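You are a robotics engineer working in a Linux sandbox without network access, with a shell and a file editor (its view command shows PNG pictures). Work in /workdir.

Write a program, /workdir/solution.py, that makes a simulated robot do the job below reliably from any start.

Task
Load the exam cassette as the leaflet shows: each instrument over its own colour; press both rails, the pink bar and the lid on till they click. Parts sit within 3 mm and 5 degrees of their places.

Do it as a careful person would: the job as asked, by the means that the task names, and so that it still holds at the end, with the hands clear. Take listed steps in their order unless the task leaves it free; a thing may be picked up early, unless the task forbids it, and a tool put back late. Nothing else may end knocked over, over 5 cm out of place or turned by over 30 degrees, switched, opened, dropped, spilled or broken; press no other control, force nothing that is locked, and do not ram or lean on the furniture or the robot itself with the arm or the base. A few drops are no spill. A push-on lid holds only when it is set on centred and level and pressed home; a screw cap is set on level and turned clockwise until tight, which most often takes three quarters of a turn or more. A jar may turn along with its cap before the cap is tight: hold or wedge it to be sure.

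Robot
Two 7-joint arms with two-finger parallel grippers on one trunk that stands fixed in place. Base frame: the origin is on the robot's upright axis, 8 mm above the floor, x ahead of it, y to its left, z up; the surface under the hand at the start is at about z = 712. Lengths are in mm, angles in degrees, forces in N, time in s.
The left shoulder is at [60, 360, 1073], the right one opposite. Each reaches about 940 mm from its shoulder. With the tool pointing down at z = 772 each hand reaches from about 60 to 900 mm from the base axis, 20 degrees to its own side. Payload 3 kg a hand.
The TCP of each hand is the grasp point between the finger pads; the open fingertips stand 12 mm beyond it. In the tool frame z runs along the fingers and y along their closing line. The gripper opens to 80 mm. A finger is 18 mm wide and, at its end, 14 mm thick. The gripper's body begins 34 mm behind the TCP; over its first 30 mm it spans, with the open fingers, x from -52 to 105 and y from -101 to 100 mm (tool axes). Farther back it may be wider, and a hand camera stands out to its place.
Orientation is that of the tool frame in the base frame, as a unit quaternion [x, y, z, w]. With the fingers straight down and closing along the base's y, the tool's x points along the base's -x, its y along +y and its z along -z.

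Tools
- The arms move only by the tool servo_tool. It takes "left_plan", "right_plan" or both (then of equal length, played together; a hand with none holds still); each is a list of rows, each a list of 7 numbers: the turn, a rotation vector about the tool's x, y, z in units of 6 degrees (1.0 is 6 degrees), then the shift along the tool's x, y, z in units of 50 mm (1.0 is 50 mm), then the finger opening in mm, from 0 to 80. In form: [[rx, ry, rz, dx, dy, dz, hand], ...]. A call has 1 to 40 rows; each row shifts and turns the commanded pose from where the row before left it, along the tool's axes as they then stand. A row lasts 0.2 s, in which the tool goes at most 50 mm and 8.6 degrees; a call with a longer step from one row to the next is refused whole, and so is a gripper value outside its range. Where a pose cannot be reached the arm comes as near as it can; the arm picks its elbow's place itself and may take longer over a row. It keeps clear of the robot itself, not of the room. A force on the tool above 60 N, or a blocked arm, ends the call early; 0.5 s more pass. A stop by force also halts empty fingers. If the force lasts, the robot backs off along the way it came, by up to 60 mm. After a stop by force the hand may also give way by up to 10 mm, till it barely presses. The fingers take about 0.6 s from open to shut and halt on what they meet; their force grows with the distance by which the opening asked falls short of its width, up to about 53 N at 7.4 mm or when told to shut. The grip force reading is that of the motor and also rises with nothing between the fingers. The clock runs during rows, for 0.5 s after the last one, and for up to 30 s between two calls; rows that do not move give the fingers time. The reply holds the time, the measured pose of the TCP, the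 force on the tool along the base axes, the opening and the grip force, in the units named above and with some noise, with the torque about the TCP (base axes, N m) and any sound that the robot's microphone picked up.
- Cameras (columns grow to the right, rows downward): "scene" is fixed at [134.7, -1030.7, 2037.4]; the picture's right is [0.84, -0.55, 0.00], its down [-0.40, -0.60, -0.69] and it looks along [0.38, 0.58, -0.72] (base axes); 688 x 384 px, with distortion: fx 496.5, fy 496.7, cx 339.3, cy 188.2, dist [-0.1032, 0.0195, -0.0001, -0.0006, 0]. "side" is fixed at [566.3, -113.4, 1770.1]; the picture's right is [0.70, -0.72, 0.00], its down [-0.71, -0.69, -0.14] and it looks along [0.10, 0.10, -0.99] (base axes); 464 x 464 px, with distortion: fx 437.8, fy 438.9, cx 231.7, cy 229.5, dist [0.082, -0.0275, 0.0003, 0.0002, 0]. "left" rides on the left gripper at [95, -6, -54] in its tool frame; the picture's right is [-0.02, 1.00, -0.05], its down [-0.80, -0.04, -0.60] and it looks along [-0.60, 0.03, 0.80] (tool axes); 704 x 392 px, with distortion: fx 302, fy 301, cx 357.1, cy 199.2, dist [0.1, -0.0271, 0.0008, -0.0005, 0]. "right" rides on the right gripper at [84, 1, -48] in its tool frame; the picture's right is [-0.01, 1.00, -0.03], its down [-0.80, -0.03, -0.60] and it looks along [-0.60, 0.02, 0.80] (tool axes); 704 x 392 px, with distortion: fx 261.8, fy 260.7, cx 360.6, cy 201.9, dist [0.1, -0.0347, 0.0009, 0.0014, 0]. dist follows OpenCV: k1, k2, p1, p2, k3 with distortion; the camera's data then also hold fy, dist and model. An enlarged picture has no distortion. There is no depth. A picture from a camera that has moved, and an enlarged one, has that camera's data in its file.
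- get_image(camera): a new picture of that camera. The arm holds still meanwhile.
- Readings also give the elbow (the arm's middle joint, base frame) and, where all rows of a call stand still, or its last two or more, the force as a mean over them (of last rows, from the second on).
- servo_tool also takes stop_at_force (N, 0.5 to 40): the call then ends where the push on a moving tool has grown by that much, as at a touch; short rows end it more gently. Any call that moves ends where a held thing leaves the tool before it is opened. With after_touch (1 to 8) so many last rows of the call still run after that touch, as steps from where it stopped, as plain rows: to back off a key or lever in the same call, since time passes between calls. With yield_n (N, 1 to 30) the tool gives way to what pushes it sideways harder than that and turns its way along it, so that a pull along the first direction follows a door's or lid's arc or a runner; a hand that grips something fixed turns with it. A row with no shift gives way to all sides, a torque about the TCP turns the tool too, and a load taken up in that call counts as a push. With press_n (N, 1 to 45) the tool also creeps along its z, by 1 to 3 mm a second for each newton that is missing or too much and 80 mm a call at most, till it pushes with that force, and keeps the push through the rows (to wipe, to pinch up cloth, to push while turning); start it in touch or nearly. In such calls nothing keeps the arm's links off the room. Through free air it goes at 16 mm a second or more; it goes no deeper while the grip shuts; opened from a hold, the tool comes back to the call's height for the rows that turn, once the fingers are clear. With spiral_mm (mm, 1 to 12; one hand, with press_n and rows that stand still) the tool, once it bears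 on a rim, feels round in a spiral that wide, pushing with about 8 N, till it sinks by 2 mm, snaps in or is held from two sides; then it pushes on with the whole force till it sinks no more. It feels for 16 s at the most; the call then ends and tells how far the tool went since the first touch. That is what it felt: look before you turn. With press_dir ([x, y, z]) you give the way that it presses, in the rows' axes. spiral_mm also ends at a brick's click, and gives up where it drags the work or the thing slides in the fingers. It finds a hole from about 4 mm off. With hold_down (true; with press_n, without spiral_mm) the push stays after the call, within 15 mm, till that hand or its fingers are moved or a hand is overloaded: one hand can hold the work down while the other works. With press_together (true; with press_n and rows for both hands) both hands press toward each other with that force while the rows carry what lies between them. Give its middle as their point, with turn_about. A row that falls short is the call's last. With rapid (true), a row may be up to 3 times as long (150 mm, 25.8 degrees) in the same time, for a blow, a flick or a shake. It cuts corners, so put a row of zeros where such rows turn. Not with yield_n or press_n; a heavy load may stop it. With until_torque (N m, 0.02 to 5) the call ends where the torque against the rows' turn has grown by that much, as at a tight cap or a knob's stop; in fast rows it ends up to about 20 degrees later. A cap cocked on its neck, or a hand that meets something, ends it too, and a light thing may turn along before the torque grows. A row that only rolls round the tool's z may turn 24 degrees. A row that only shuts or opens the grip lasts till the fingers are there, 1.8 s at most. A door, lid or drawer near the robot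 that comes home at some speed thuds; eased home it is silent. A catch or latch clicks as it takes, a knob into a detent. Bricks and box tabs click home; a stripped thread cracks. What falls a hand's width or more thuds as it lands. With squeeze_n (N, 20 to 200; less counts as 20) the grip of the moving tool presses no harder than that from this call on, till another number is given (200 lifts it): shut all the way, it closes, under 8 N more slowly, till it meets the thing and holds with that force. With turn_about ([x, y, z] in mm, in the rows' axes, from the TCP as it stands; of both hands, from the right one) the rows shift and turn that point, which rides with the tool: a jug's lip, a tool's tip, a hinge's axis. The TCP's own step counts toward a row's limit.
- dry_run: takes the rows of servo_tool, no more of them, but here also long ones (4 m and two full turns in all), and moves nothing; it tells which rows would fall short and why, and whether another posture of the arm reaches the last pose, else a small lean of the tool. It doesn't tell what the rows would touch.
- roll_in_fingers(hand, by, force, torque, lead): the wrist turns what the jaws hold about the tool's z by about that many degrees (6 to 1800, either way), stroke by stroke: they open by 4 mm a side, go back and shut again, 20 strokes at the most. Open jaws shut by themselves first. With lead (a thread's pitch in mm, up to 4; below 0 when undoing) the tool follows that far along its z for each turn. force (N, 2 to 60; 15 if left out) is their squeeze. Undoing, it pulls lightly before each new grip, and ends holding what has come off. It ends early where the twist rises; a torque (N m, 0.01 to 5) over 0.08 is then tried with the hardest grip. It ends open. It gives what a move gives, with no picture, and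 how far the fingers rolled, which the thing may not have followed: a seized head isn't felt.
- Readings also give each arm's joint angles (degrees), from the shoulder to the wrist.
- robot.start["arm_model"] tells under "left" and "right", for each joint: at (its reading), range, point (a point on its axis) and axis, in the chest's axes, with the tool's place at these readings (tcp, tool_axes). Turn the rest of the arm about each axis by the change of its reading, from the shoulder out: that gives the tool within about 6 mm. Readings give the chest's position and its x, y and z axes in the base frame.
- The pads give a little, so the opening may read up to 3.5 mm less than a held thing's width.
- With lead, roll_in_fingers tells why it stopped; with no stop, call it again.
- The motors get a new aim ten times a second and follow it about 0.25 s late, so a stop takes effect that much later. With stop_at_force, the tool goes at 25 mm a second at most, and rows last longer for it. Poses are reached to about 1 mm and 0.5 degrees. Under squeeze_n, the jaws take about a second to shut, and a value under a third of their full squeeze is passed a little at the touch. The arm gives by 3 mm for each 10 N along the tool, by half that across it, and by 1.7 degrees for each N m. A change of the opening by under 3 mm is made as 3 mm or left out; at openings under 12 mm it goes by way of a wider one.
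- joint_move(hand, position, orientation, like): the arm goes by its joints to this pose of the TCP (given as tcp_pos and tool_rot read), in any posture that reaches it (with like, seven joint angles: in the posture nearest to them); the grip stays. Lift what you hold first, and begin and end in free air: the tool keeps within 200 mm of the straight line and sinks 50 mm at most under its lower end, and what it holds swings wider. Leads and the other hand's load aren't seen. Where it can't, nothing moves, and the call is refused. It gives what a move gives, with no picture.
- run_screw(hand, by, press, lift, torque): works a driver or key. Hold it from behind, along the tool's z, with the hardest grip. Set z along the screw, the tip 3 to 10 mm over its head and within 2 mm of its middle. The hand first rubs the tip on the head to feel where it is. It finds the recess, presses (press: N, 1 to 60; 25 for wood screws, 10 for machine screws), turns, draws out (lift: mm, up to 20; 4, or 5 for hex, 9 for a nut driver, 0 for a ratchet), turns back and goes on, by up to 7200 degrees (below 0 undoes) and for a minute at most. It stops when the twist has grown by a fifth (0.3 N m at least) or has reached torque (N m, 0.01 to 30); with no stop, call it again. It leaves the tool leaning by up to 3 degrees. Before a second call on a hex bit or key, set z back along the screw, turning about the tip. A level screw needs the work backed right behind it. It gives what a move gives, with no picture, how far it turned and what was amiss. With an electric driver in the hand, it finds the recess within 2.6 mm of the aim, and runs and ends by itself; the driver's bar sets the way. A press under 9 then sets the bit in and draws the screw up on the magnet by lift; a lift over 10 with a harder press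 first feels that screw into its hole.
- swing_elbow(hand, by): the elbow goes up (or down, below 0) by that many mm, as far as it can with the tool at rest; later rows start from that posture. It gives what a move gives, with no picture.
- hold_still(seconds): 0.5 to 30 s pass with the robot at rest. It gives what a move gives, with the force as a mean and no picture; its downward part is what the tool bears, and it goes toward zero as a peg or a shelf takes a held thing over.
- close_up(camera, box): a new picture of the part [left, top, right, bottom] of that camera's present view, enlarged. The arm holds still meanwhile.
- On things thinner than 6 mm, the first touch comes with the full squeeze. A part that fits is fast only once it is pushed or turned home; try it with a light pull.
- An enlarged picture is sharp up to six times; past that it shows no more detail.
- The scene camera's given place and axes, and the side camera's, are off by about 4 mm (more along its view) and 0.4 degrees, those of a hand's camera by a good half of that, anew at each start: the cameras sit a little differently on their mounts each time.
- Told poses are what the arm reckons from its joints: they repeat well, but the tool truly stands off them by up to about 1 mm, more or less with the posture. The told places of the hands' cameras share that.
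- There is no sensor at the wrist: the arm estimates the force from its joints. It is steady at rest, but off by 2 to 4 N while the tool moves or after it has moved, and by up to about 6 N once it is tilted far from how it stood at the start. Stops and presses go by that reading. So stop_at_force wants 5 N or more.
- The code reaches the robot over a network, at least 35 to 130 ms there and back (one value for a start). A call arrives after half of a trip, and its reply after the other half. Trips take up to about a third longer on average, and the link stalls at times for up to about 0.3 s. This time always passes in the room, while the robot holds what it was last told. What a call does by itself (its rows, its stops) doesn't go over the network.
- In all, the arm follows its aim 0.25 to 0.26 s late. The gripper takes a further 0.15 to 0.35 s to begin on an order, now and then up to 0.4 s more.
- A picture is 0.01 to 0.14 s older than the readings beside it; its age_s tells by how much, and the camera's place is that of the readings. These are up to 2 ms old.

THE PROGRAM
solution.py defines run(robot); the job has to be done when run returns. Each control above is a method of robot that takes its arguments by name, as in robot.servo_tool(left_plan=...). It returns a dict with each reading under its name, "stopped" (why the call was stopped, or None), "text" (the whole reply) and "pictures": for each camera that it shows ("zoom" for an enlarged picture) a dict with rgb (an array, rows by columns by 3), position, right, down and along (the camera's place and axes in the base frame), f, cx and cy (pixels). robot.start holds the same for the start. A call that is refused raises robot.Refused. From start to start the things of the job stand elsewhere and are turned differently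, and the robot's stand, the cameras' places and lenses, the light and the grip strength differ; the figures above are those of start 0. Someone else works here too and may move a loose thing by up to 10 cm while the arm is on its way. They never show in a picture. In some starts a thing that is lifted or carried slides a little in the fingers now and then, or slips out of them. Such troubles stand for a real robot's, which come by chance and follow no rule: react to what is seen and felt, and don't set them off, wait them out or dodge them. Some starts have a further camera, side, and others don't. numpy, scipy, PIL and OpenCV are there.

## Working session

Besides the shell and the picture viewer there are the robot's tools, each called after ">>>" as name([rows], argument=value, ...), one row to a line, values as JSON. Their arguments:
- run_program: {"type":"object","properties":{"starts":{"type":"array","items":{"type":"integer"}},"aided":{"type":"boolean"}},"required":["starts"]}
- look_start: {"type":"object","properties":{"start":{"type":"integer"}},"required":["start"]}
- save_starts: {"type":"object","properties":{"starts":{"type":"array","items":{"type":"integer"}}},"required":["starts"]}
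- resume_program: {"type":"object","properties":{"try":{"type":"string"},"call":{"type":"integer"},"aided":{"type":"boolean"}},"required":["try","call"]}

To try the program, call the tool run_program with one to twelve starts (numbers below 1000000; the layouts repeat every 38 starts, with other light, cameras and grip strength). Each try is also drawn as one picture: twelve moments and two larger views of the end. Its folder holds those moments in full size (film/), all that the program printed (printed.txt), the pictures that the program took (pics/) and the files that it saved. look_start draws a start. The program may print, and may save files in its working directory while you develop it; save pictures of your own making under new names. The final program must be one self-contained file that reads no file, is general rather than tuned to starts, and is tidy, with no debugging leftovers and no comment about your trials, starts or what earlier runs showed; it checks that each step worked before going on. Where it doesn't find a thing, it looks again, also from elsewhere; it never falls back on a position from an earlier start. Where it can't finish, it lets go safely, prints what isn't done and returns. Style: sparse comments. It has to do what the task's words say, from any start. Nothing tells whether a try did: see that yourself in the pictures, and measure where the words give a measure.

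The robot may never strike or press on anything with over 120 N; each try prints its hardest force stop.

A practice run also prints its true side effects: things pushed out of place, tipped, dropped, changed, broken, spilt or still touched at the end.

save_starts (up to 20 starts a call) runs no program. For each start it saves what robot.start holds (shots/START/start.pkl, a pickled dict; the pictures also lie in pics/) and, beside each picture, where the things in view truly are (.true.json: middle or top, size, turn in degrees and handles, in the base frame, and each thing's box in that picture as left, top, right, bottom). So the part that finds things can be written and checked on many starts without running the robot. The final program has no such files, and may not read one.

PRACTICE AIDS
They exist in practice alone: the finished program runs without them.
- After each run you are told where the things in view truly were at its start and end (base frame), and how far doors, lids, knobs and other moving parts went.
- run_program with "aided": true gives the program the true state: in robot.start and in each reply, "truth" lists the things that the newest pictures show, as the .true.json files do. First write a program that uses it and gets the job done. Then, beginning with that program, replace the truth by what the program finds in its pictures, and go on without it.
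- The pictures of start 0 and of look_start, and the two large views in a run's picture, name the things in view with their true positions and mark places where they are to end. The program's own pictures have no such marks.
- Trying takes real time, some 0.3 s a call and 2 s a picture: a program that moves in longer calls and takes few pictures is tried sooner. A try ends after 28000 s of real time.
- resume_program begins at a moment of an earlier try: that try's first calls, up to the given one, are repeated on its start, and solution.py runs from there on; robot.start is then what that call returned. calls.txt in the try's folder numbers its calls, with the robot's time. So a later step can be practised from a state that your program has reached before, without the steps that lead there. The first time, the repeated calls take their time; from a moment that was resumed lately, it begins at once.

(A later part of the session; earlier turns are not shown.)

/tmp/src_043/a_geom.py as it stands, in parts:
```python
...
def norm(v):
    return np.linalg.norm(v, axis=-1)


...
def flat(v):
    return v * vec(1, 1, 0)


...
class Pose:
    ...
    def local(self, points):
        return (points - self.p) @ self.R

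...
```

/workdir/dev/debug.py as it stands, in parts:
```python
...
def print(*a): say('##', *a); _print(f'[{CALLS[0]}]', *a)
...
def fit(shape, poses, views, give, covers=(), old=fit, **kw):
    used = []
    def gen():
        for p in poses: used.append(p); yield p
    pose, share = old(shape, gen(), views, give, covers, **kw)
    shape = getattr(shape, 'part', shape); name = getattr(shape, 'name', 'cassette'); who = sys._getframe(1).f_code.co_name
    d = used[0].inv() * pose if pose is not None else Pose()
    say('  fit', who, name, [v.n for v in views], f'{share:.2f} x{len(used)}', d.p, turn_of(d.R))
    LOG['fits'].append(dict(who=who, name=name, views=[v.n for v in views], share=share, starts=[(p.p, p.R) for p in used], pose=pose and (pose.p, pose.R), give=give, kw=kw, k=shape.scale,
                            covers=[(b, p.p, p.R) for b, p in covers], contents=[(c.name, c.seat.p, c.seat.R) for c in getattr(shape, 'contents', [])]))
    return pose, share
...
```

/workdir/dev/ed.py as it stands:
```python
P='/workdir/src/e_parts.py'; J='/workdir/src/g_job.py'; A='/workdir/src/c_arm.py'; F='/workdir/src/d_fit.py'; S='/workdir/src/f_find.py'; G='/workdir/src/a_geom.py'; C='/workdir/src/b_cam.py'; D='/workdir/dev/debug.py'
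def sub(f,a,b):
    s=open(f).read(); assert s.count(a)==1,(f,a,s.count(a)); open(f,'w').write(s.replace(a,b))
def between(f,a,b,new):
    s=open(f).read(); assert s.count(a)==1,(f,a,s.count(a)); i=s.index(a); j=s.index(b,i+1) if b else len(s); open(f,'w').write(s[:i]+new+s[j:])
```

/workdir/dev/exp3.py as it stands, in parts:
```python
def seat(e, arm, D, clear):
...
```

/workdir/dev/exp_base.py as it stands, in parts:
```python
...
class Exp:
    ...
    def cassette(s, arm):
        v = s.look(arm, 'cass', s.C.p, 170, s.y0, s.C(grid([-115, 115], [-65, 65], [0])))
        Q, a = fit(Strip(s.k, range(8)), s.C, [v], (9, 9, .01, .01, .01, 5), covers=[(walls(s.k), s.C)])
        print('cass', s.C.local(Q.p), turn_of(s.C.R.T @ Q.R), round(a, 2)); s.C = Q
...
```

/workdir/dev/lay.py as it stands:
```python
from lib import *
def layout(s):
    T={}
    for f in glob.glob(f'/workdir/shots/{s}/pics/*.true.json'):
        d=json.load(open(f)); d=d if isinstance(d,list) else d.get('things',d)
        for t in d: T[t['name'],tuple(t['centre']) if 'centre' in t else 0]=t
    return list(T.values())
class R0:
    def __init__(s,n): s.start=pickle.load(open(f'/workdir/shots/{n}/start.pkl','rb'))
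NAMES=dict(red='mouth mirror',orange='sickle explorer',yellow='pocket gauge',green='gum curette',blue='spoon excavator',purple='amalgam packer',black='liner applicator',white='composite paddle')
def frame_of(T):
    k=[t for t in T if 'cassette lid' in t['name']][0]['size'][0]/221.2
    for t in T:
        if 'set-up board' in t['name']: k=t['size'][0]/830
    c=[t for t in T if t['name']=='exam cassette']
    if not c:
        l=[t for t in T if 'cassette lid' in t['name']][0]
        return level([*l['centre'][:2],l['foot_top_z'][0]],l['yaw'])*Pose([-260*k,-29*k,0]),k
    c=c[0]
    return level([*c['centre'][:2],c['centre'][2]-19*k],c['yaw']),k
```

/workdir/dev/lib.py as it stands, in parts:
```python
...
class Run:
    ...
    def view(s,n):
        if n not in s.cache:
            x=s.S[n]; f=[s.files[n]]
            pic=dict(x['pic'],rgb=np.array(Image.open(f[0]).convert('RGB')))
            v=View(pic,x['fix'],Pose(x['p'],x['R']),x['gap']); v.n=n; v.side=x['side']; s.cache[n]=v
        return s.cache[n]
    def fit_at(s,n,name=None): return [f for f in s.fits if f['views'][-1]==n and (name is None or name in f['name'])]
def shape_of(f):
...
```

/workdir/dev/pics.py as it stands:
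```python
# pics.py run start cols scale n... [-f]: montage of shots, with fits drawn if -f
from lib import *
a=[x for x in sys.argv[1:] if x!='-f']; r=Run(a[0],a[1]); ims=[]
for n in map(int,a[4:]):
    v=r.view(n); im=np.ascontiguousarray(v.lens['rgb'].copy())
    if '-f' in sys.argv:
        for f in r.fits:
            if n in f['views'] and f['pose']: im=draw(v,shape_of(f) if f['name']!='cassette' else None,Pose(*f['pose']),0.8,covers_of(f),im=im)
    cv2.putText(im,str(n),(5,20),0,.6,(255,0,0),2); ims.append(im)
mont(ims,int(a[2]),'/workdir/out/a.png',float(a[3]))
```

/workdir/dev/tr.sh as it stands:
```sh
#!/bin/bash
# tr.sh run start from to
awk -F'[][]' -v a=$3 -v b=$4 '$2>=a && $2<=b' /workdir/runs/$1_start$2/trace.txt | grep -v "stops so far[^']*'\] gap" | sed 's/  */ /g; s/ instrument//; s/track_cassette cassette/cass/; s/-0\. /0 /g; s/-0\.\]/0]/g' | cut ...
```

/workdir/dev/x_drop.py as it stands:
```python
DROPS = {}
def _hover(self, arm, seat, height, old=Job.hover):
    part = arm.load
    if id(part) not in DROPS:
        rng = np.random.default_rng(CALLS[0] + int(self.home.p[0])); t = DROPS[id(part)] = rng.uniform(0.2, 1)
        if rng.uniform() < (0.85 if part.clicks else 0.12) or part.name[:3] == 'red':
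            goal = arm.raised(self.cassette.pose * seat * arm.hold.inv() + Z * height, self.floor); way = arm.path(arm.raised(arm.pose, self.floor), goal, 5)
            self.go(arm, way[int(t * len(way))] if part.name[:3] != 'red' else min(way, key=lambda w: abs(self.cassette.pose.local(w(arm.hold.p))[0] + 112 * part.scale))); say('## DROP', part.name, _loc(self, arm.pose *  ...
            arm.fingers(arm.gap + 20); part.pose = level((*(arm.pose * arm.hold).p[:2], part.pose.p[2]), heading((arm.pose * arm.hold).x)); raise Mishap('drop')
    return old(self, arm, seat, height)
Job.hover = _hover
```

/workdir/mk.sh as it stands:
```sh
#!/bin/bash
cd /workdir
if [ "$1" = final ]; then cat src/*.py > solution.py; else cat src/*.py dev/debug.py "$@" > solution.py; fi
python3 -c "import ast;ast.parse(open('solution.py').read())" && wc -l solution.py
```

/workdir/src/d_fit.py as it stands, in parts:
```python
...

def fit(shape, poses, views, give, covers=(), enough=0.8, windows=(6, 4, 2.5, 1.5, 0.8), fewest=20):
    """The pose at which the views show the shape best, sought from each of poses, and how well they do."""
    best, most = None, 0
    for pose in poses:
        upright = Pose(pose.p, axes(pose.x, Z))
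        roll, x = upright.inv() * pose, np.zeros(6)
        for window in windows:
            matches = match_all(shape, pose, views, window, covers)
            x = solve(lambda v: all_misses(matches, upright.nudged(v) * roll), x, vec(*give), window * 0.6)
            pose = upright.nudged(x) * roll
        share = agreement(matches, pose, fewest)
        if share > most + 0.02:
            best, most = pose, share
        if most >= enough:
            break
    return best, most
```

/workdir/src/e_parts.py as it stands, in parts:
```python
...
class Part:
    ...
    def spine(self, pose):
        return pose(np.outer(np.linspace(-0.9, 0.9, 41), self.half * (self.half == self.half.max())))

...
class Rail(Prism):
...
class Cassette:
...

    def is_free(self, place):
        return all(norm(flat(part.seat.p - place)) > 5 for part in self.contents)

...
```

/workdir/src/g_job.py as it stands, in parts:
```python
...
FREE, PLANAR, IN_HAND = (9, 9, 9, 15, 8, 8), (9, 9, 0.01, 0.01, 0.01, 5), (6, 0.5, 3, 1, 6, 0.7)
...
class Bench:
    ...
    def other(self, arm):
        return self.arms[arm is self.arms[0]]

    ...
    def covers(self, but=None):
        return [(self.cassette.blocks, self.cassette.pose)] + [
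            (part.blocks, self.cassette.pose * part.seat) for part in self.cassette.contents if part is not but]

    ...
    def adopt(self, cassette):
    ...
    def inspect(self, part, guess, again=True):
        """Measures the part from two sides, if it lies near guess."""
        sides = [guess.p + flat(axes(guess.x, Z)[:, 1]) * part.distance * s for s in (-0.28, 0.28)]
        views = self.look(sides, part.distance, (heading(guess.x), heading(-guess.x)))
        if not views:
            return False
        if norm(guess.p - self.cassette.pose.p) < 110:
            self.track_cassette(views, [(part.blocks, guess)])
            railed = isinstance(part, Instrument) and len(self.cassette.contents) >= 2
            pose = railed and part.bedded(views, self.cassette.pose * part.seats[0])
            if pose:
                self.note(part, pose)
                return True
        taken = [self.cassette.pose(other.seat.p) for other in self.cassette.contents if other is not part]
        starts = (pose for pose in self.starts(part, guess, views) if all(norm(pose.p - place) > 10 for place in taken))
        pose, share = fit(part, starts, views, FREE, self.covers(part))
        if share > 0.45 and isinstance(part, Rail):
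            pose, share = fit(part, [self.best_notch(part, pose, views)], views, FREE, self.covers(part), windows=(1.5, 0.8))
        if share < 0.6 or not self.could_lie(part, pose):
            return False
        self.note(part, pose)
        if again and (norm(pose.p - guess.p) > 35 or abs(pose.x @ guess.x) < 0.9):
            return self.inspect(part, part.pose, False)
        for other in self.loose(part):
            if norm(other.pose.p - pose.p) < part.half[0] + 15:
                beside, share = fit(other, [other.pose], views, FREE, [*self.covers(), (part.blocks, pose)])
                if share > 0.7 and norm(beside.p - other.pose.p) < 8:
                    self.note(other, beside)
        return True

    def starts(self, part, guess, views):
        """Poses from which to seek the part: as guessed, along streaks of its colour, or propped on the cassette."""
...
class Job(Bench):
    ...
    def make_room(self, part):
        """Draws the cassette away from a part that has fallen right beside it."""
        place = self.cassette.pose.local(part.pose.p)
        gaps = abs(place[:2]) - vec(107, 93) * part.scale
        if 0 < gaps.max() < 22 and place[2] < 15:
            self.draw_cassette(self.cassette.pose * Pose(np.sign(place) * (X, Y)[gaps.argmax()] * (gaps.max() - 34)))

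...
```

>>> run_program(starts=[202,159,213,214], aided=true)

```text
start 202: the program ran to its end; ended at 837 s after 529 calls; force stops 0; side effects: none; picture: runs/047_start202/film.png
truly, at the start (base frame, mm): mouth mirror middle [792.0, 94.0, 747.0], turned -90.0 degrees; sickle explorer middle [782.0, 224.0, 747.0], turned -90.0 degrees; pocket gauge middle [781.0, 29.0, 747.0], turned -90.0 degrees; gum curette middle [782.0, 257.0, 747.0], turned 90.0 degrees; spoon excavator middle [782.0, 159.0, 747.0], turned -90.0 degrees; amalgam packer middle [781.0, 62.0, 747.0], turned -90.0 degrees; liner applicator middle [782.0, 192.0, 747.0], turned -90.0 degrees; composite paddle middle [782.0, 127.0, 747.0], turned -90.0 degrees; notched rail middle [631.0, -396.0, 743.0], turned 89.0 degrees; notched rail middle [683.0, -391.0, 743.0], turned -90.0 degrees; hold-down bar middle [626.0, 13.0, 739.0], turned -104.0 degrees; slotted cassette lid middle [823.0, -391.0, 748.0], turned -90.0 degrees; exam cassette middle [795.0, -125.0, 753.0], turned -90.0 degrees; cassette set-up board middle [770.0, -125.0, 739.0], turned -90.0 degrees
truly, at the end (base frame, mm): mouth mirror middle [671.0, -68.0, 751.0], turned 92.0 degrees; sickle explorer middle [661.0, -93.0, 751.0], turned -88.0 degrees; pocket gauge middle [662.0, -116.0, 751.0], turned -88.0 degrees; gum curette middle [663.0, -140.0, 751.0], turned 92.0 degrees; spoon excavator middle [666.0, -164.0, 751.0], turned -84.0 degrees; amalgam packer middle [665.0, -187.0, 751.0], turned -88.0 degrees; liner applicator middle [722.0, -17.0, 740.0], turned -87.0 degrees; composite paddle middle [782.0, 127.0, 747.0], turned -90.0 degrees; notched rail middle [705.0, -150.0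, 747.0], turned 92.0 degrees; notched rail middle [622.0, -153.0, 747.0], turned -88.0 degrees; hold-down bar middle [624.0, 105.0, 739.0], turned -91.0 degrees; slotted cassette lid middle [823.0, -391.0, 748.0], turned -90.0 degrees; exam cassette middle [663.0, -152.0, 753.0], turned -88.0 degrees
[85] Trying again: drop.
[139] Trying again: drop.
[188] Trying again: drop.
[256] Trying again: drop.
[321] Trying again: drop.
[370] Trying again: drop.
[398] Trying again: the fingers missed the black instrument.
[413] Trying again: the fingers missed the black instrument.
[425] Trying again: something is in the way of the black instrument.
[437] Trying again: something is in the way of the black instrument.
[449] Trying again: something is in the way of the black instrument.
[461] Trying again: something is in the way of the black instrument.
[476] Trying again: the fingers missed the black instrument.
[502] Trying again: the fingers missed the black instrument.
[517] Trying again: the fingers missed the black instrument.
[521] Stopped: a step kept failing. Not done: black instrument, white instrument, pink bar, lid.

start 159: the program ran to its end; ended at 935 s after 570 calls; force stops 0; side effects: none; picture: runs/047_start159/film.png
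truly, at the start (base frame, mm): mouth mirror middle [791.0, 315.0, 732.0], turned -88.0 degrees; sickle explorer middle [776.0, 444.0, 732.0], turned 92.0 degrees; pocket gauge middle [782.0, 250.0, 732.0], turned -88.0 degrees; gum curette middle [777.0, 412.0, 732.0], turned -88.0 degrees; spoon excavator middle [778.0, 379.0, 732.0], turned -88.0 degrees; amalgam packer middle [781.0, 282.0, 732.0], turned -88.0 degrees; liner applicator middle [775.0, 476.0, 732.0], turned -88.0 degrees; composite paddle middle [779.0, 347.0, 732.0], turned -88.0 degrees; notched rail middle [653.0, -174.0, 728.0], turned 92.0 degrees; notched rail middle [700.0, -172.0, 728.0], turned -88.0 degrees; hold-down bar middle [658.0, 80.0, 724.0], turned 86.0 degrees; slotted cassette lid middle [840.0, -168.0, 733.0], turned -88.0 degrees; exam cassette middle [802.0, 96.0, 738.0], turned -88.0 degrees; cassette set-up board middle [777.0, 96.0, 724.0], turned -88.0 degrees
truly, at the end (base frame, mm): mouth mirror middle [809.0, 180.0, 736.0], turned -88.0 degrees; sickle explorer middle [799.0, 156.0, 736.0], turned 92.0 degrees; pocket gauge middle [801.0, 133.0, 736.0], turned -88.0 degrees; gum curette middle [800.0, 109.0, 736.0], turned -88.0 degrees; spoon excavator middle [801.0, 86.0, 736.0], turned -88.0 degrees; liner applicator middle [803.0, 39.0, 736.0], turned -88.0 degrees; notched rail middle [842.0, 99.0, 732.0], turned 92.0 degrees; notched rail middle [759.0, 96.0, 732.0], turned -88.0 degrees; slotted cassette lid middle [801.0, 97.0, 763.0], turned -88.0 degrees
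[90] Trying again: drop.
[133] Trying again: drop.
[179] Trying again: drop.
[256] Trying again: drop.
[457] Trying again: drop.
[511] Trying again: drop.
[564] The cassette is loaded and closed.

start 213: the program ran to its end; ended at 603 s after 362 calls; force stops 0; side effects: none; picture: runs/047_start213/film.png
truly, at the start (base frame, mm): mouth mirror middle [828.0, 134.0, 748.0], turned -102.0 degrees; sickle explorer middle [838.0, 228.0, 748.0], turned -102.0 degrees; pocket gauge middle [804.0, 75.0, 748.0], turned -102.0 degrees; gum curette middle [851.0, 290.0, 748.0], turned 78.0 degrees; spoon excavator middle [831.0, 198.0, 748.0], turned -102.0 degrees; amalgam packer middle [811.0, 106.0, 748.0], turned -102.0 degrees; liner applicator middle [844.0, 259.0, 748.0], turned 78.0 degrees; composite paddle middle [824.0, 167.0, 748.0], turned -102.0 degrees; notched rail middle [567.0, -303.0, 745.0], turned 75.0 degrees; notched rail middle [530.0, -283.0, 734.0], turned 69.0 degrees; hold-down bar middle [665.0, 42.0, 741.0], turned -106.0 degrees; slotted cassette lid middle [760.0, -330.0, 749.0], turned -102.0 degrees; cassette set-up board middle [764.0, -68.0, 741.0], turned -102.0 degrees; exam cassette middle [787.0, -73.0, 754.0], turned -102.0 degrees
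truly, at the end (base frame, mm): mouth mirror middle [826.0, 133.0, 748.0], turned -102.0 degrees; sickle explorer middle [837.0, 228.0, 748.0], turned -102.0 degrees; pocket gauge middle [804.0, 75.0, 748.0], turned -102.0 degrees; gum curette middle [851.0, 289.0, 748.0], turned 78.0 degrees; spoon excavator middle [831.0, 197.0, 748.0], turned -102.0 degrees; amalgam packer middle [811.0, 105.0, 748.0], turned -102.0 degrees; liner applicator middle [844.0, 258.0, 748.0], turned 78.0 degrees; composite paddle middle [824.0, 167.0, 748.0], turned -102.0 degrees; notched rail middle [669.0, 178.0, 753.0], turned 78.0 degrees; notched rail middle [566.0, 200.0, 734.0], turned 83.0 degrees; slotted cassette lid middle [760.0, -330.0, 749.0], turned -102.0 degrees; exam cassette middle [630.0, 186.0, 751.0], turned -102.0 degrees
[132] Trying again: drop.
[151] Trying again: the cassette is no longer where it was.
[354] Stopped: a step kept failing. Not done: rail, red instrument, orange instrument, yellow instrument, green instrument, blue instrument, purple instrument, black instrument, white instrument, pink bar, lid.

start 214: the program ran to its end; ended at 1064 s after 659 calls; force stops 0; side effects: none; picture: runs/047_start214/film.png
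truly, at the start (base frame, mm): mouth mirror middle [778.0, 213.0, 739.0], turned -87.0 degrees; sickle explorer middle [763.0, 307.0, 739.0], turned -87.0 degrees; pocket gauge middle [771.0, 149.0, 739.0], turned -87.0 degrees; gum curette middle [761.0, 339.0, 739.0], turned 93.0 degrees; spoon excavator middle [764.0, 276.0, 739.0], turned -87.0 degrees; amalgam packer middle [770.0, 181.0, 739.0], turned -87.0 degrees; liner applicator middle [759.0, 371.0, 739.0], turned 93.0 degrees; composite paddle middle [766.0, 244.0, 739.0], turned -87.0 degrees; notched rail middle [631.0, -348.0, 732.0], turned -77.0 degrees; notched rail middle [701.0, -265.0, 735.0], turned -87.0 degrees; hold-down bar middle [626.0, 63.0, 732.0], turned 98.0 degrees; slotted cassette lid middle [837.0, -258.0, 740.0], turned -87.0 degrees; exam cassette middle [794.0, 0.0, 745.0], turned -87.0 degrees; cassette set-up board middle [770.0, -2.0, 732.0], turned -87.0 degrees
truly, at the end (base frame, mm): sickle explorer middle [791.0, 57.0, 743.0], turned -87.0 degrees; pocket gauge middle [793.0, 34.0, 743.0], turned -87.0 degrees; gum curette middle [794.0, 11.0, 743.0], turned 93.0 degrees; spoon excavator middle [796.0, -12.0, 743.0], turned -87.0 degrees; amalgam packer middle [798.0, -35.0, 743.0], turned -87.0 degrees; liner applicator middle [800.0, -58.0, 743.0], turned 93.0 degrees; composite paddle middle [800.0, -81.0, 743.0], turned -87.0 degrees; notched rail middle [754.0, -3.0, 739.0], turned -87.0 degrees; notched rail middle [836.0, 2.0, 739.0], turned -87.0 degrees; slotted cassette lid middle [795.0, -1.0, 770.0], turned 93.0 degrees
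[90] Trying again: drop.
[186] Trying again: drop.
[229] Trying again: drop.
[295] Trying again: drop.
[543] Trying again: drop.
[589] Trying again: drop.
[653] The cassette is loaded and closed.
```

```bash
cd /workdir/dev; export OMP_NUM_THREADS=1; ./tr.sh 047 213 100 200 | grep -v "feel\|settle\|fingers\|text" | head -50; echo; ./tr.sh 047 202 368 440 | grep -v "settle\|text" | head -50
```

```text
[105] fit cass [103, 105] 0.97 x1 [ 0.1 -0.1 0. ] [ 0. 0 -0.1]
[105] fit inspect rail [103, 105] 0.87 x1 [ 0.2 -0.2 -0.1] [ 0.5 0 0.2]
[105] fit inspect rail [103, 105] 0.87 x1 [0 0. 0.] [ 0. 0 0]
[105] seat_under rail True [-0.2 0. -0.2] [ 0.2 0 -0.1]
[109] fit inspect rail [107, 109] 0.93 x1 [-0.3 0.9 0.1] [ 0.6 0 -0.1]
[109] fit inspect rail [107, 109] 0.93 x1 [0 0. 0] [ 0. 0 0.]
[109] seat_under rail False [260.5 -41.1 -14.3] [89.6 -6.8 -7.1]
[109] pick rail [ 259.8 -206.6 -1.5] yaw 171 tilt 90 strain 0.0 right lean 0 yaw 69 at [-68.5 0. 8.5]
[111] fit pick rail [111] 0.99 x1 [-0.5 0. -0.4] [ 0. 0 0]
[115] hand_over right
[117] fit check_hold rail [117] 0.82 x1 [ 0.8 -0.3 0 ] [ 0.5 -0.1 0.3]
[122] fit check_hold rail [121, 122] 0.80 x1 [-0.3 -0.3 -0.1] [-0.1 0.1 0. ]
[131] ## DROP rail [ -0.7 -156.4 73.1] yaw 197 tilt 7
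[132] ## Trying again: drop.
[136] fit cass [136] 0.80 x1 [ 0.8 -0.9 0 ] [0 0. 0.1]
[136] fetch_cassette True [ 0.2 -125.6 0. ] yaw 0 tilt 0
[140] fit cass [138, 140] 0.82 x1 [-0.5 0.2 0. ] [ 0. 0. -0.1]
[140] fit inspect rail [138, 140] 0.82 x18 [-20.6 -68. 15. ] [ -0.5 0.1 -16.9]
[140] fit inspect rail [138, 140] 0.80 x1 [-0.1 -0.1 -0.2] [ 0.3 0.1 -0.2]
[144] fit cass [142, 144] 0.78 x1 [0.3 0.5 0. ] [0 0. 0.]
[144] fit inspect rail [142, 144] 0.85 x1 [9.7 0.8 6.4] [-0.3 0.1 0.7]
[144] fit inspect rail [142, 144] 0.85 x1 [ 0.1 0 0. ] [0 0. 0]
[144] seat_under rail False [ 0.2 0. -0.3] [-0.3 0.1 0 ]
[144] pick rail [ 0.1 -84.5 12.6] yaw 180 tilt 0 strain 0.0 left lean 0 yaw -102 at [0 0 7.2]
[146] fit pick rail [146] 0.88 x1 [-0.2 0.2 0. ] [ 0. 0. -0.1]
[151] fit check_hold rail [151] 0.96 x1 [0.6 0.1 0.4] [0 0. 0.1]
[151] fit cass [151] 0.03 x1 [-0.1 1.6 0 ] [0 0 2.4]
[151] ## Trying again: the cassette is no longer where it was.
[154] fit check_hold rail [154] 0.96 x1 [-0.5 -0.2 -0.1] [ 0.1 -0.1 -0.1]
[156] let_go rail [-220.1 -164. 22. ] yaw 180 tilt 0
[161] fit cass [161] 0.00 x1 [0. 0. 0.] [0. 0. 0.]
[161] fit cass [161] 0.47 x6 [ 4.5 -95.7 0. ] [ 0. 0 12.1]
[163] fit cass [163] 0.00 x1 [0. 0. 0.] [0. 0. 0.]
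[163] fit cass [163] 0.36 x7 [-0.6 -0.4 0. ] [ 0. 0 0.6]
[165] fit cass [165] 0.00 x1 [0. 0. 0.] [0. 0. 0.]
[165] fit cass [165] 0.48 x7 [-0.7 -0.4 0. ] [ 0. 0 1.3]
[169] fit inspect red [167, 169] 1.00 x1 [-2.4 -1. 1. ] [4.1 0.1 2.5]
[169] fit inspect purple [167, 169] 1.00 x1 [-3.2 0.2 1. ] [ 1.5 0 2.6]
[169] fit inspect white [167, 169] 0.99 x1 [-3.2 1.6 2.3] [-4.8 -1. 2.2]
[169] set_aside red
[169] pick red [-210.9 -14.6 13. ] yaw 90 tilt 0 strain 0.0 left lean 0 yaw -12 at [-15.2 0 9.2]
[171] fit pick red [171] 0.94 x1 [ 0.2 -0.1 0 ] [0. 0. 0.1]
[177] slide check_hold red [177] -0.1 0.22
[179] let_go red [-210.8 -13.8 13. ] yaw 90 tilt 0
[181] fetch_cassette False [-218.1 -206.1 0. ] yaw 0 tilt 0
[183] fit cass [183] 0.33 x1 [-1.8 0.1 0 ] [ 0. 0. -0.2]
[183] fit cass [183] 0.36 x7 [-0.1 1.1 0. ] [ 0. 0. -0.5]
[185] fit cass [185] 0.51 x1 [-2. -1.3 0 ] [ 0. 0. -0.2]
[189] fit inspect red [187, 189] 1.00 x1 [-1.8 0 0.5] [-4.2 0.1 0 ]
[189] fit inspect purple [187, 189] 0.99 x1 [-0.4 -0.1 0.5] [-1.8 0.1 0 ]

[368] fingers left 0 10.8 [ 0.1 0.4 -0.4] [ 0. -0.1 -0.1]
[369] ## DROP black [-117.5 -74.8 56.9] yaw 90 tilt 0
[370] fingers left 30.8 30.8 [ 0.1 0 0. ] [ 0. 0.6 0 ]
[370] ## Trying again: drop.
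[376] fit cass [376] 0.74 x1 [-0.2 0.1 0. ] [0 0. 0.]
[376] fetch_cassette True [ -0.2 -129.8 0 ] yaw 0 tilt 0
[380] fit inspect black [378, 380] 0.75 x3 [-2.3 2.1 -1.3] [-0.4 2.7 -0.6]
[380] seat_under black False [-178.6 52.7 -5.4] [ 0. 2.7 -0.7]
[382] fit cass [382] 0.74 x1 [ 0.2 -0.1 0. ] [ 0. 0. 0]
[384] fit cass [384] 0.72 x1 [-0.8 0.4 0. ] [0 0 0.]
[385] feel right fetch_cassette -0.4 [-0.2 0. -0.4]
[386] fingers right 0 2.8 [-0.1 0.1 -0.1] [-0.1 -0.2 -0.6]
[388] fingers right 16 15.8 [ 2. -0.1 0 ] [0 0. -1.]
[389] fetch_cassette False [ 15.6 -129.9 0 ] yaw 0 tilt 0
[391] fit cass [391] 0.73 x1 [ 1.1 -0.6 0. ] [0 0. 1.6]
[391] fetch_cassette True [ 16.7 -130.5 0 ] yaw 2 tilt 0
[391] pick black [-119.6 -77.1 11.8] yaw 89 tilt 3 strain 0.1 right lean 3 yaw -1 at [-15.8 0 9.2]
[393] fit pick black [393] 0.99 x1 [-1.9 -1.9 0. ] [ 0. 0 0.8]
[394] feel right pick 0.3 [ 0. -0.2 0.3]
[395] feel right pick 1.5 [-1.4 0.4 1.5]
[397] fingers right 0 0.0 [-0.5 -2.7 -1.6] [ 0.3 0. -0.5]
[398] fingers right 16.9 16.8 [ 0.2 0.6 -0.4] [-0.1 -0.1 0.1]
[398] ## Trying again: the fingers missed the black.
[402] fit cass [402] 0.71 x1 [1.1 0. 0. ] [ 0. 0. -0.1]
[402] fetch_cassette True [ 17.8 -130.4 0 ] yaw 1 tilt 0
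[406] fit inspect black [404, 406] 0.86 x1 [ 3.2 -2.7 -5.7] [-5.8 -3.3 1.9]
[406] seat_under black False [-192.4 59.5 -11.2] [0 -0.5 0. ]
[406] pick black [-116.8 -74.3 5.9] yaw 91 tilt 0 strain 0.1 right lean 0 yaw 1 at [ 0. 0 9.2]
[408] fit pick black [408] 0.99 x1 [-0.1 -0.2 0. ] [ 0. 0 0.1]
[409] feel right pick -0.2 [ 0.2 0.5 -0.2]
[410] feel right pick 5.9 STOP [-2.6 0.2 5.9]
[412] fingers right 0 0.0 [-1. -1.3 -2.6] [-0.1 -0.2 -0.1]
[413] fingers right 16.4 16.0 [ 0.2 -0.1 0 ] [0 0.1 0. ]
[413] ## Trying again: the fingers missed the black.
[417] fit cass [417] 0.76 x1 [ 0.2 -0.4 0. ] [ 0. 0. 0]
[417] fetch_cassette True [ 18. -130.8 0 ] yaw 1 tilt 0
[421] fit inspect black [419, 421] 0.86 x1 [0 -1.3 0.8] [11.4 0.3 0.1]
[421] seat_under black False [-191.3 59.8 -10.5] [ 0. -0.2 0.1]
[421] pick black [-115.5 -74.3 6.7] yaw 92 tilt 0 strain 0.1 right lean 0 yaw 1 at [ 0. 0 9.2]
[423] fit pick black [423] 0.97 x1 [-0.4 -0.2 0. ] [0. 0. 0.3]
[424] feel right pick -0.7 [-0.6 0.2 -0.7]
[425] feel right pick 9.4 STOP [-1.8 -0.2 9.3]
[425] ## Trying again: something is in the way of the black.
[429] fit cass [429] 0.75 x1 [0.2 0.2 0. ] [ 0. 0. 0]
[429] fetch_cassette True [ 18.2 -130.6 0 ] yaw 1 tilt 0
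[433] fit inspect black [431, 433] 0.87 x1 [ 0.2 0.2 -0.6] [-7.1 0 0. ]
[433] seat_under black False [-191.8 59.8 -11.1] [ 0. -0.2 0.1]
[433] pick black [-115.8 -74.1 6.1] yaw 92 tilt 0 strain 0.1 right lean 0 yaw 1 at [ 0. 0 9.2]
[435] fit pick black [435] 0.91 x1 [ 0.2 -0.3 0. ] [ 0. 0 0.2]
[436] feel right pick -0.7 [ 0.1 0.1 -0.7]
```

```bash
cd /workdir/dev; export OMP_NUM_THREADS=1; python3 pics.py 047 202 2 1 404 406 408 423; grep -A13 "survey" ../runs/047_start202/trace.txt | cut -c1-90; grep "pick .* instrument" ../runs/047_start202/trace.txt | grep -v fit | cut -c1-70 | head -12
```

```text
[38] survey 
      rail [ 270.4 -164.3    9.4] yaw 178 tilt 0 
      rail [ 266.  -110.1    9.4] yaw 181 tilt 0 
      red instrument [-218.3  -12.8   12. ] yaw 90 tilt 0 
      orange instrument [-350.3  -13.1   12. ] yaw 90 tilt 0 
      yellow instrument [-154.3  -12.6   12. ] yaw 90 tilt 0 
      green instrument [-382.3  -13.1   12. ] yaw 90 tilt 0 
      blue instrument [-284.3  -12.9   12. ] yaw 90 tilt 0 
      purple instrument [-186.3  -12.7   12. ] yaw 90 tilt 0 
      black instrument [-316.3  -13.    12. ] yaw 90 tilt 0 
      white instrument [-252.3  -12.8   12. ] yaw 90 tilt 0 
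      pink bar [-138.5 -170.7    5.4] yaw 167 tilt 0 
      lid [266.3  28.9  18.7] yaw -89 tilt 0
[40]   fit track_cassette cassette [40] 0.91 x1 [-0.   0.5  0. ] [-0.   0.   0.1]
[181] pick red instrument [-218.9  -15.3   12.9] yaw 90 tilt 0 strain 
[200] pick red instrument [-151.5 -106.     6.1] yaw 62 tilt 0 strain 
[225] pick orange instrument [-348.9  -14.8   13.4] yaw 90 tilt 0 stra
[248] pick yellow instrument [-153.9  -15.1   12.4] yaw 90 tilt 0 stra
[264] pick yellow instrument [ -60.1 -109.    31.3] yaw 90 tilt 6 stra
[289] pick green instrument [-381.4  -14.6   12.9] yaw 90 tilt 0 strai
[314] pick blue instrument [-283.9  -15.2   13.4] yaw 90 tilt 0 strain
[337] pick purple instrument [-186.3  -15.4   13.1] yaw 90 tilt 0 stra
[363] pick black instrument [-316.3  -14.9   13.1] yaw 90 tilt 0 strai
[391] pick black instrument [-119.6  -77.1   11.8] yaw 89 tilt 3 strai
[406] pick black instrument [-116.8  -74.3    5.9] yaw 91 tilt 0 strai
[421] pick black instrument [-115.5  -74.3    6.7] yaw 92 tilt 0 strai
```

View /workdir/out/a.png

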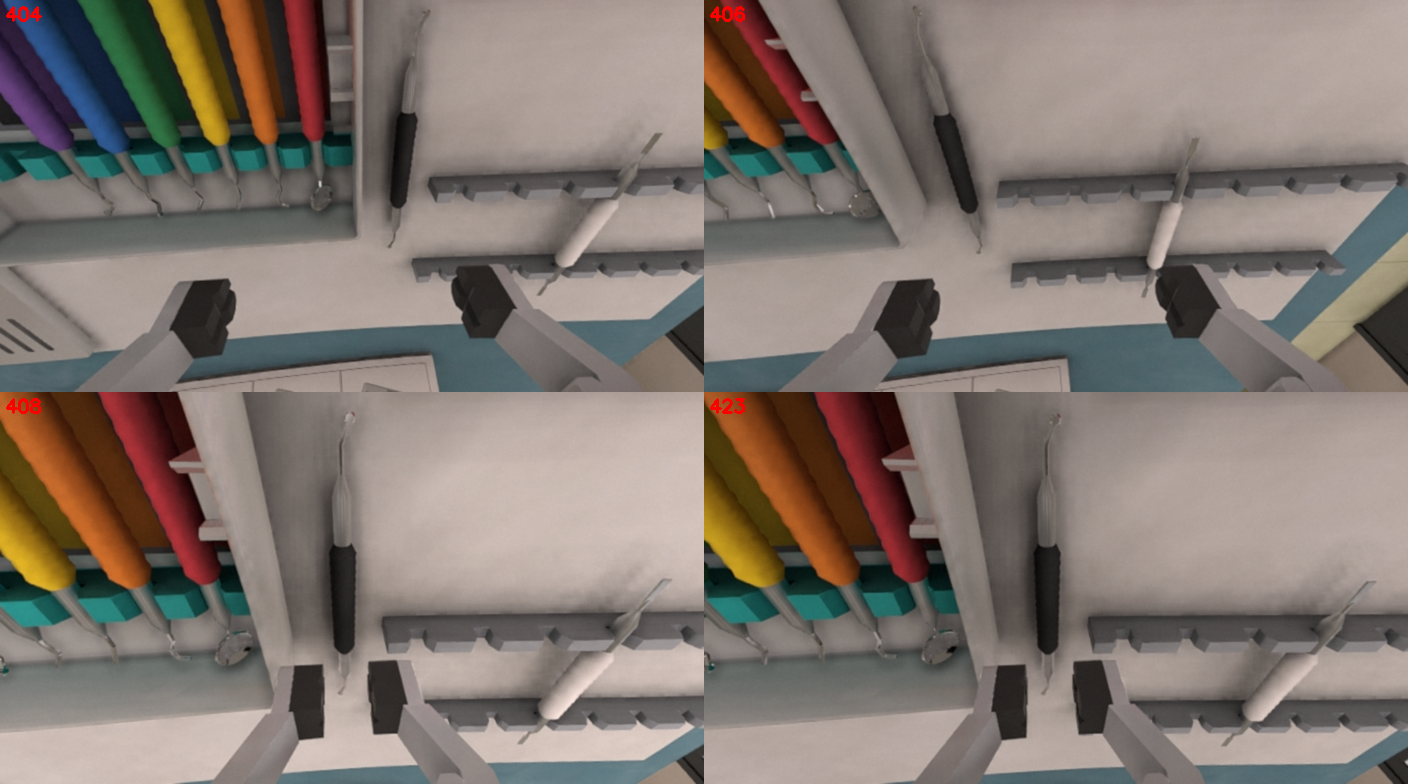

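```bash
cd /workdir/dev; export OMP_NUM_THREADS=1; python3 - <<'E'
from ed import *
sub(F,'''windows=(6, 4, 2.5, 1.5, 0.8), fewest=20):''','''windows=(6, 4, 2.5, 1.5, 0.8), fewest=20, barred=None):''')
sub(F,'''        if share > most + 0.02:''','''        if share > most + 0.02 and not (barred and barred(pose)):''')
between(J,'''        taken = [self.cassette.pose(other.seat.p)''','''        if share > 0.45 and isinstance''','''        starts = itertools.filterfalse(self.cassette.is_taken, self.starts(part, guess, views))
        pose, share = fit(part, starts, views, FREE, self.covers(part), barred=self.cassette.is_taken)
''')
sub(P,'''    def is_free(self, place):''','''    def is_taken(self, pose):
        return any(norm(part.spine(self.pose * part.seat) - pose.p).min() < 7 for part in self.contents)

    def is_free(self, place):''')
sub(J,'''0 < gaps.max() < 22 and''','''0 < gaps.max() < 33 and''')
sub(J,'''(gaps.max() - 34)''','''(gaps.max() - 45)''')
E
grep -n "covers(" ../src/g_job.py; python3 pics.py 047 213 2 1 138 140 142 144
```

```text
44:    def covers(self, but=None):
179:        pose, share = fit(part, starts, views, FREE, self.covers(part), barred=self.cassette.is_taken)
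181:            pose, share = fit(part, [self.best_notch(part, pose, views)], views, FREE, self.covers(part), windows=(1.5, 0.8))
189:                beside, share = fit(other, [other.pose], views, FREE, [*self.covers(), (part.blocks, pose)])
210:            matches = match_all(rail, pose, views, 1, self.covers(rail))
340:        pose, share = fit(part, [part.pose], [arm.shoot()], PLANAR, self.covers(), windows=(3, 1.5, 0.8))
```

View /workdir/out/a.png

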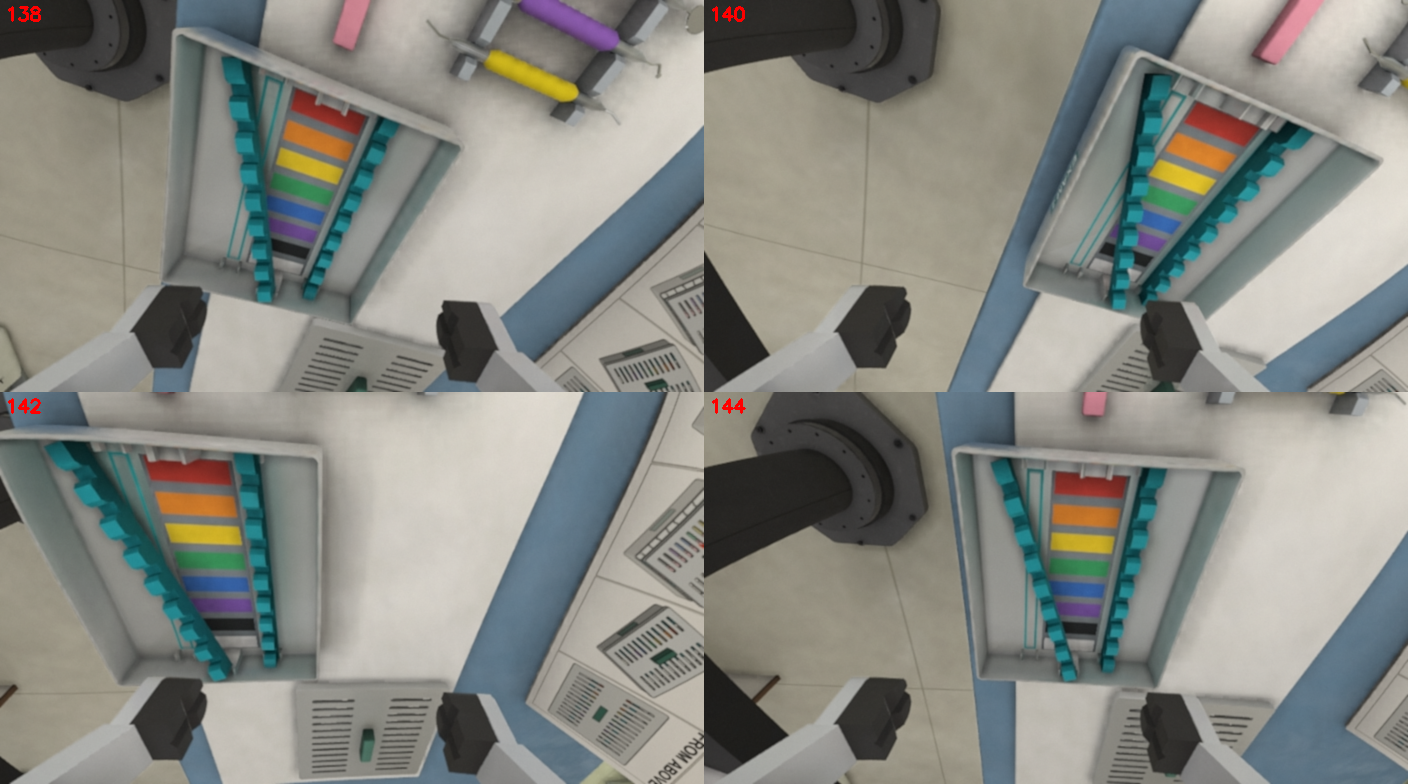

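```bash
cd /workdir/dev; export OMP_NUM_THREADS=1; sed -i 's/- pose.p).min() < 7 for part/- pose.p).min() < 9 for part/' ../src/e_parts.py; cat > t3c.py <<'E'
from lay import *
rng=np.random.default_rng(0)
r=Run('047',213)
for ns in ((138,140),(142,144)):
    f=r.fit_at(ns[1],'cassette')[0]; out=[]
    for i in range(6):
        j=Job(R0(213%38)); j.adopt(shape_of(f)); part=Rail(f['k']); j.parts=[part]
        j.look=lambda *a:[r.view(n) for n in ns]
        ok=j.inspect(part,Pose(*r.fit_at(ns[1],'rail')[0]['starts'][0])+flat(rng.uniform(-25,25,3))*(i>0),False); out.append(ok and j.cassette.pose.local(part.pose.p).round())
    print(ns,*out)
E
python3 t3c.py
```

```text
(138, 140) [ -2. -31.  23.] [ -2. -31.  23.] [ -2. -31.  23.] [ -2. -31.  23.] [ -2. -31.  23.] [ -2. -31.  23.]
(142, 144) [ -1. -31.  23.] False False [ -1. -31.  23.] False False
```

```bash
cd /workdir; grep -n "kw=kw" dev/debug.py | cut -c1-40; sed -i "s/give=give, kw=kw,/give=give, kw={a: b for a, b in kw.items() if a != 'barred'},/" dev/debug.py; ./mk.sh dev/x_drop.py
```

```text
42:    LOG['fits'].append(dict(who=who, 
1747 solution.py
```

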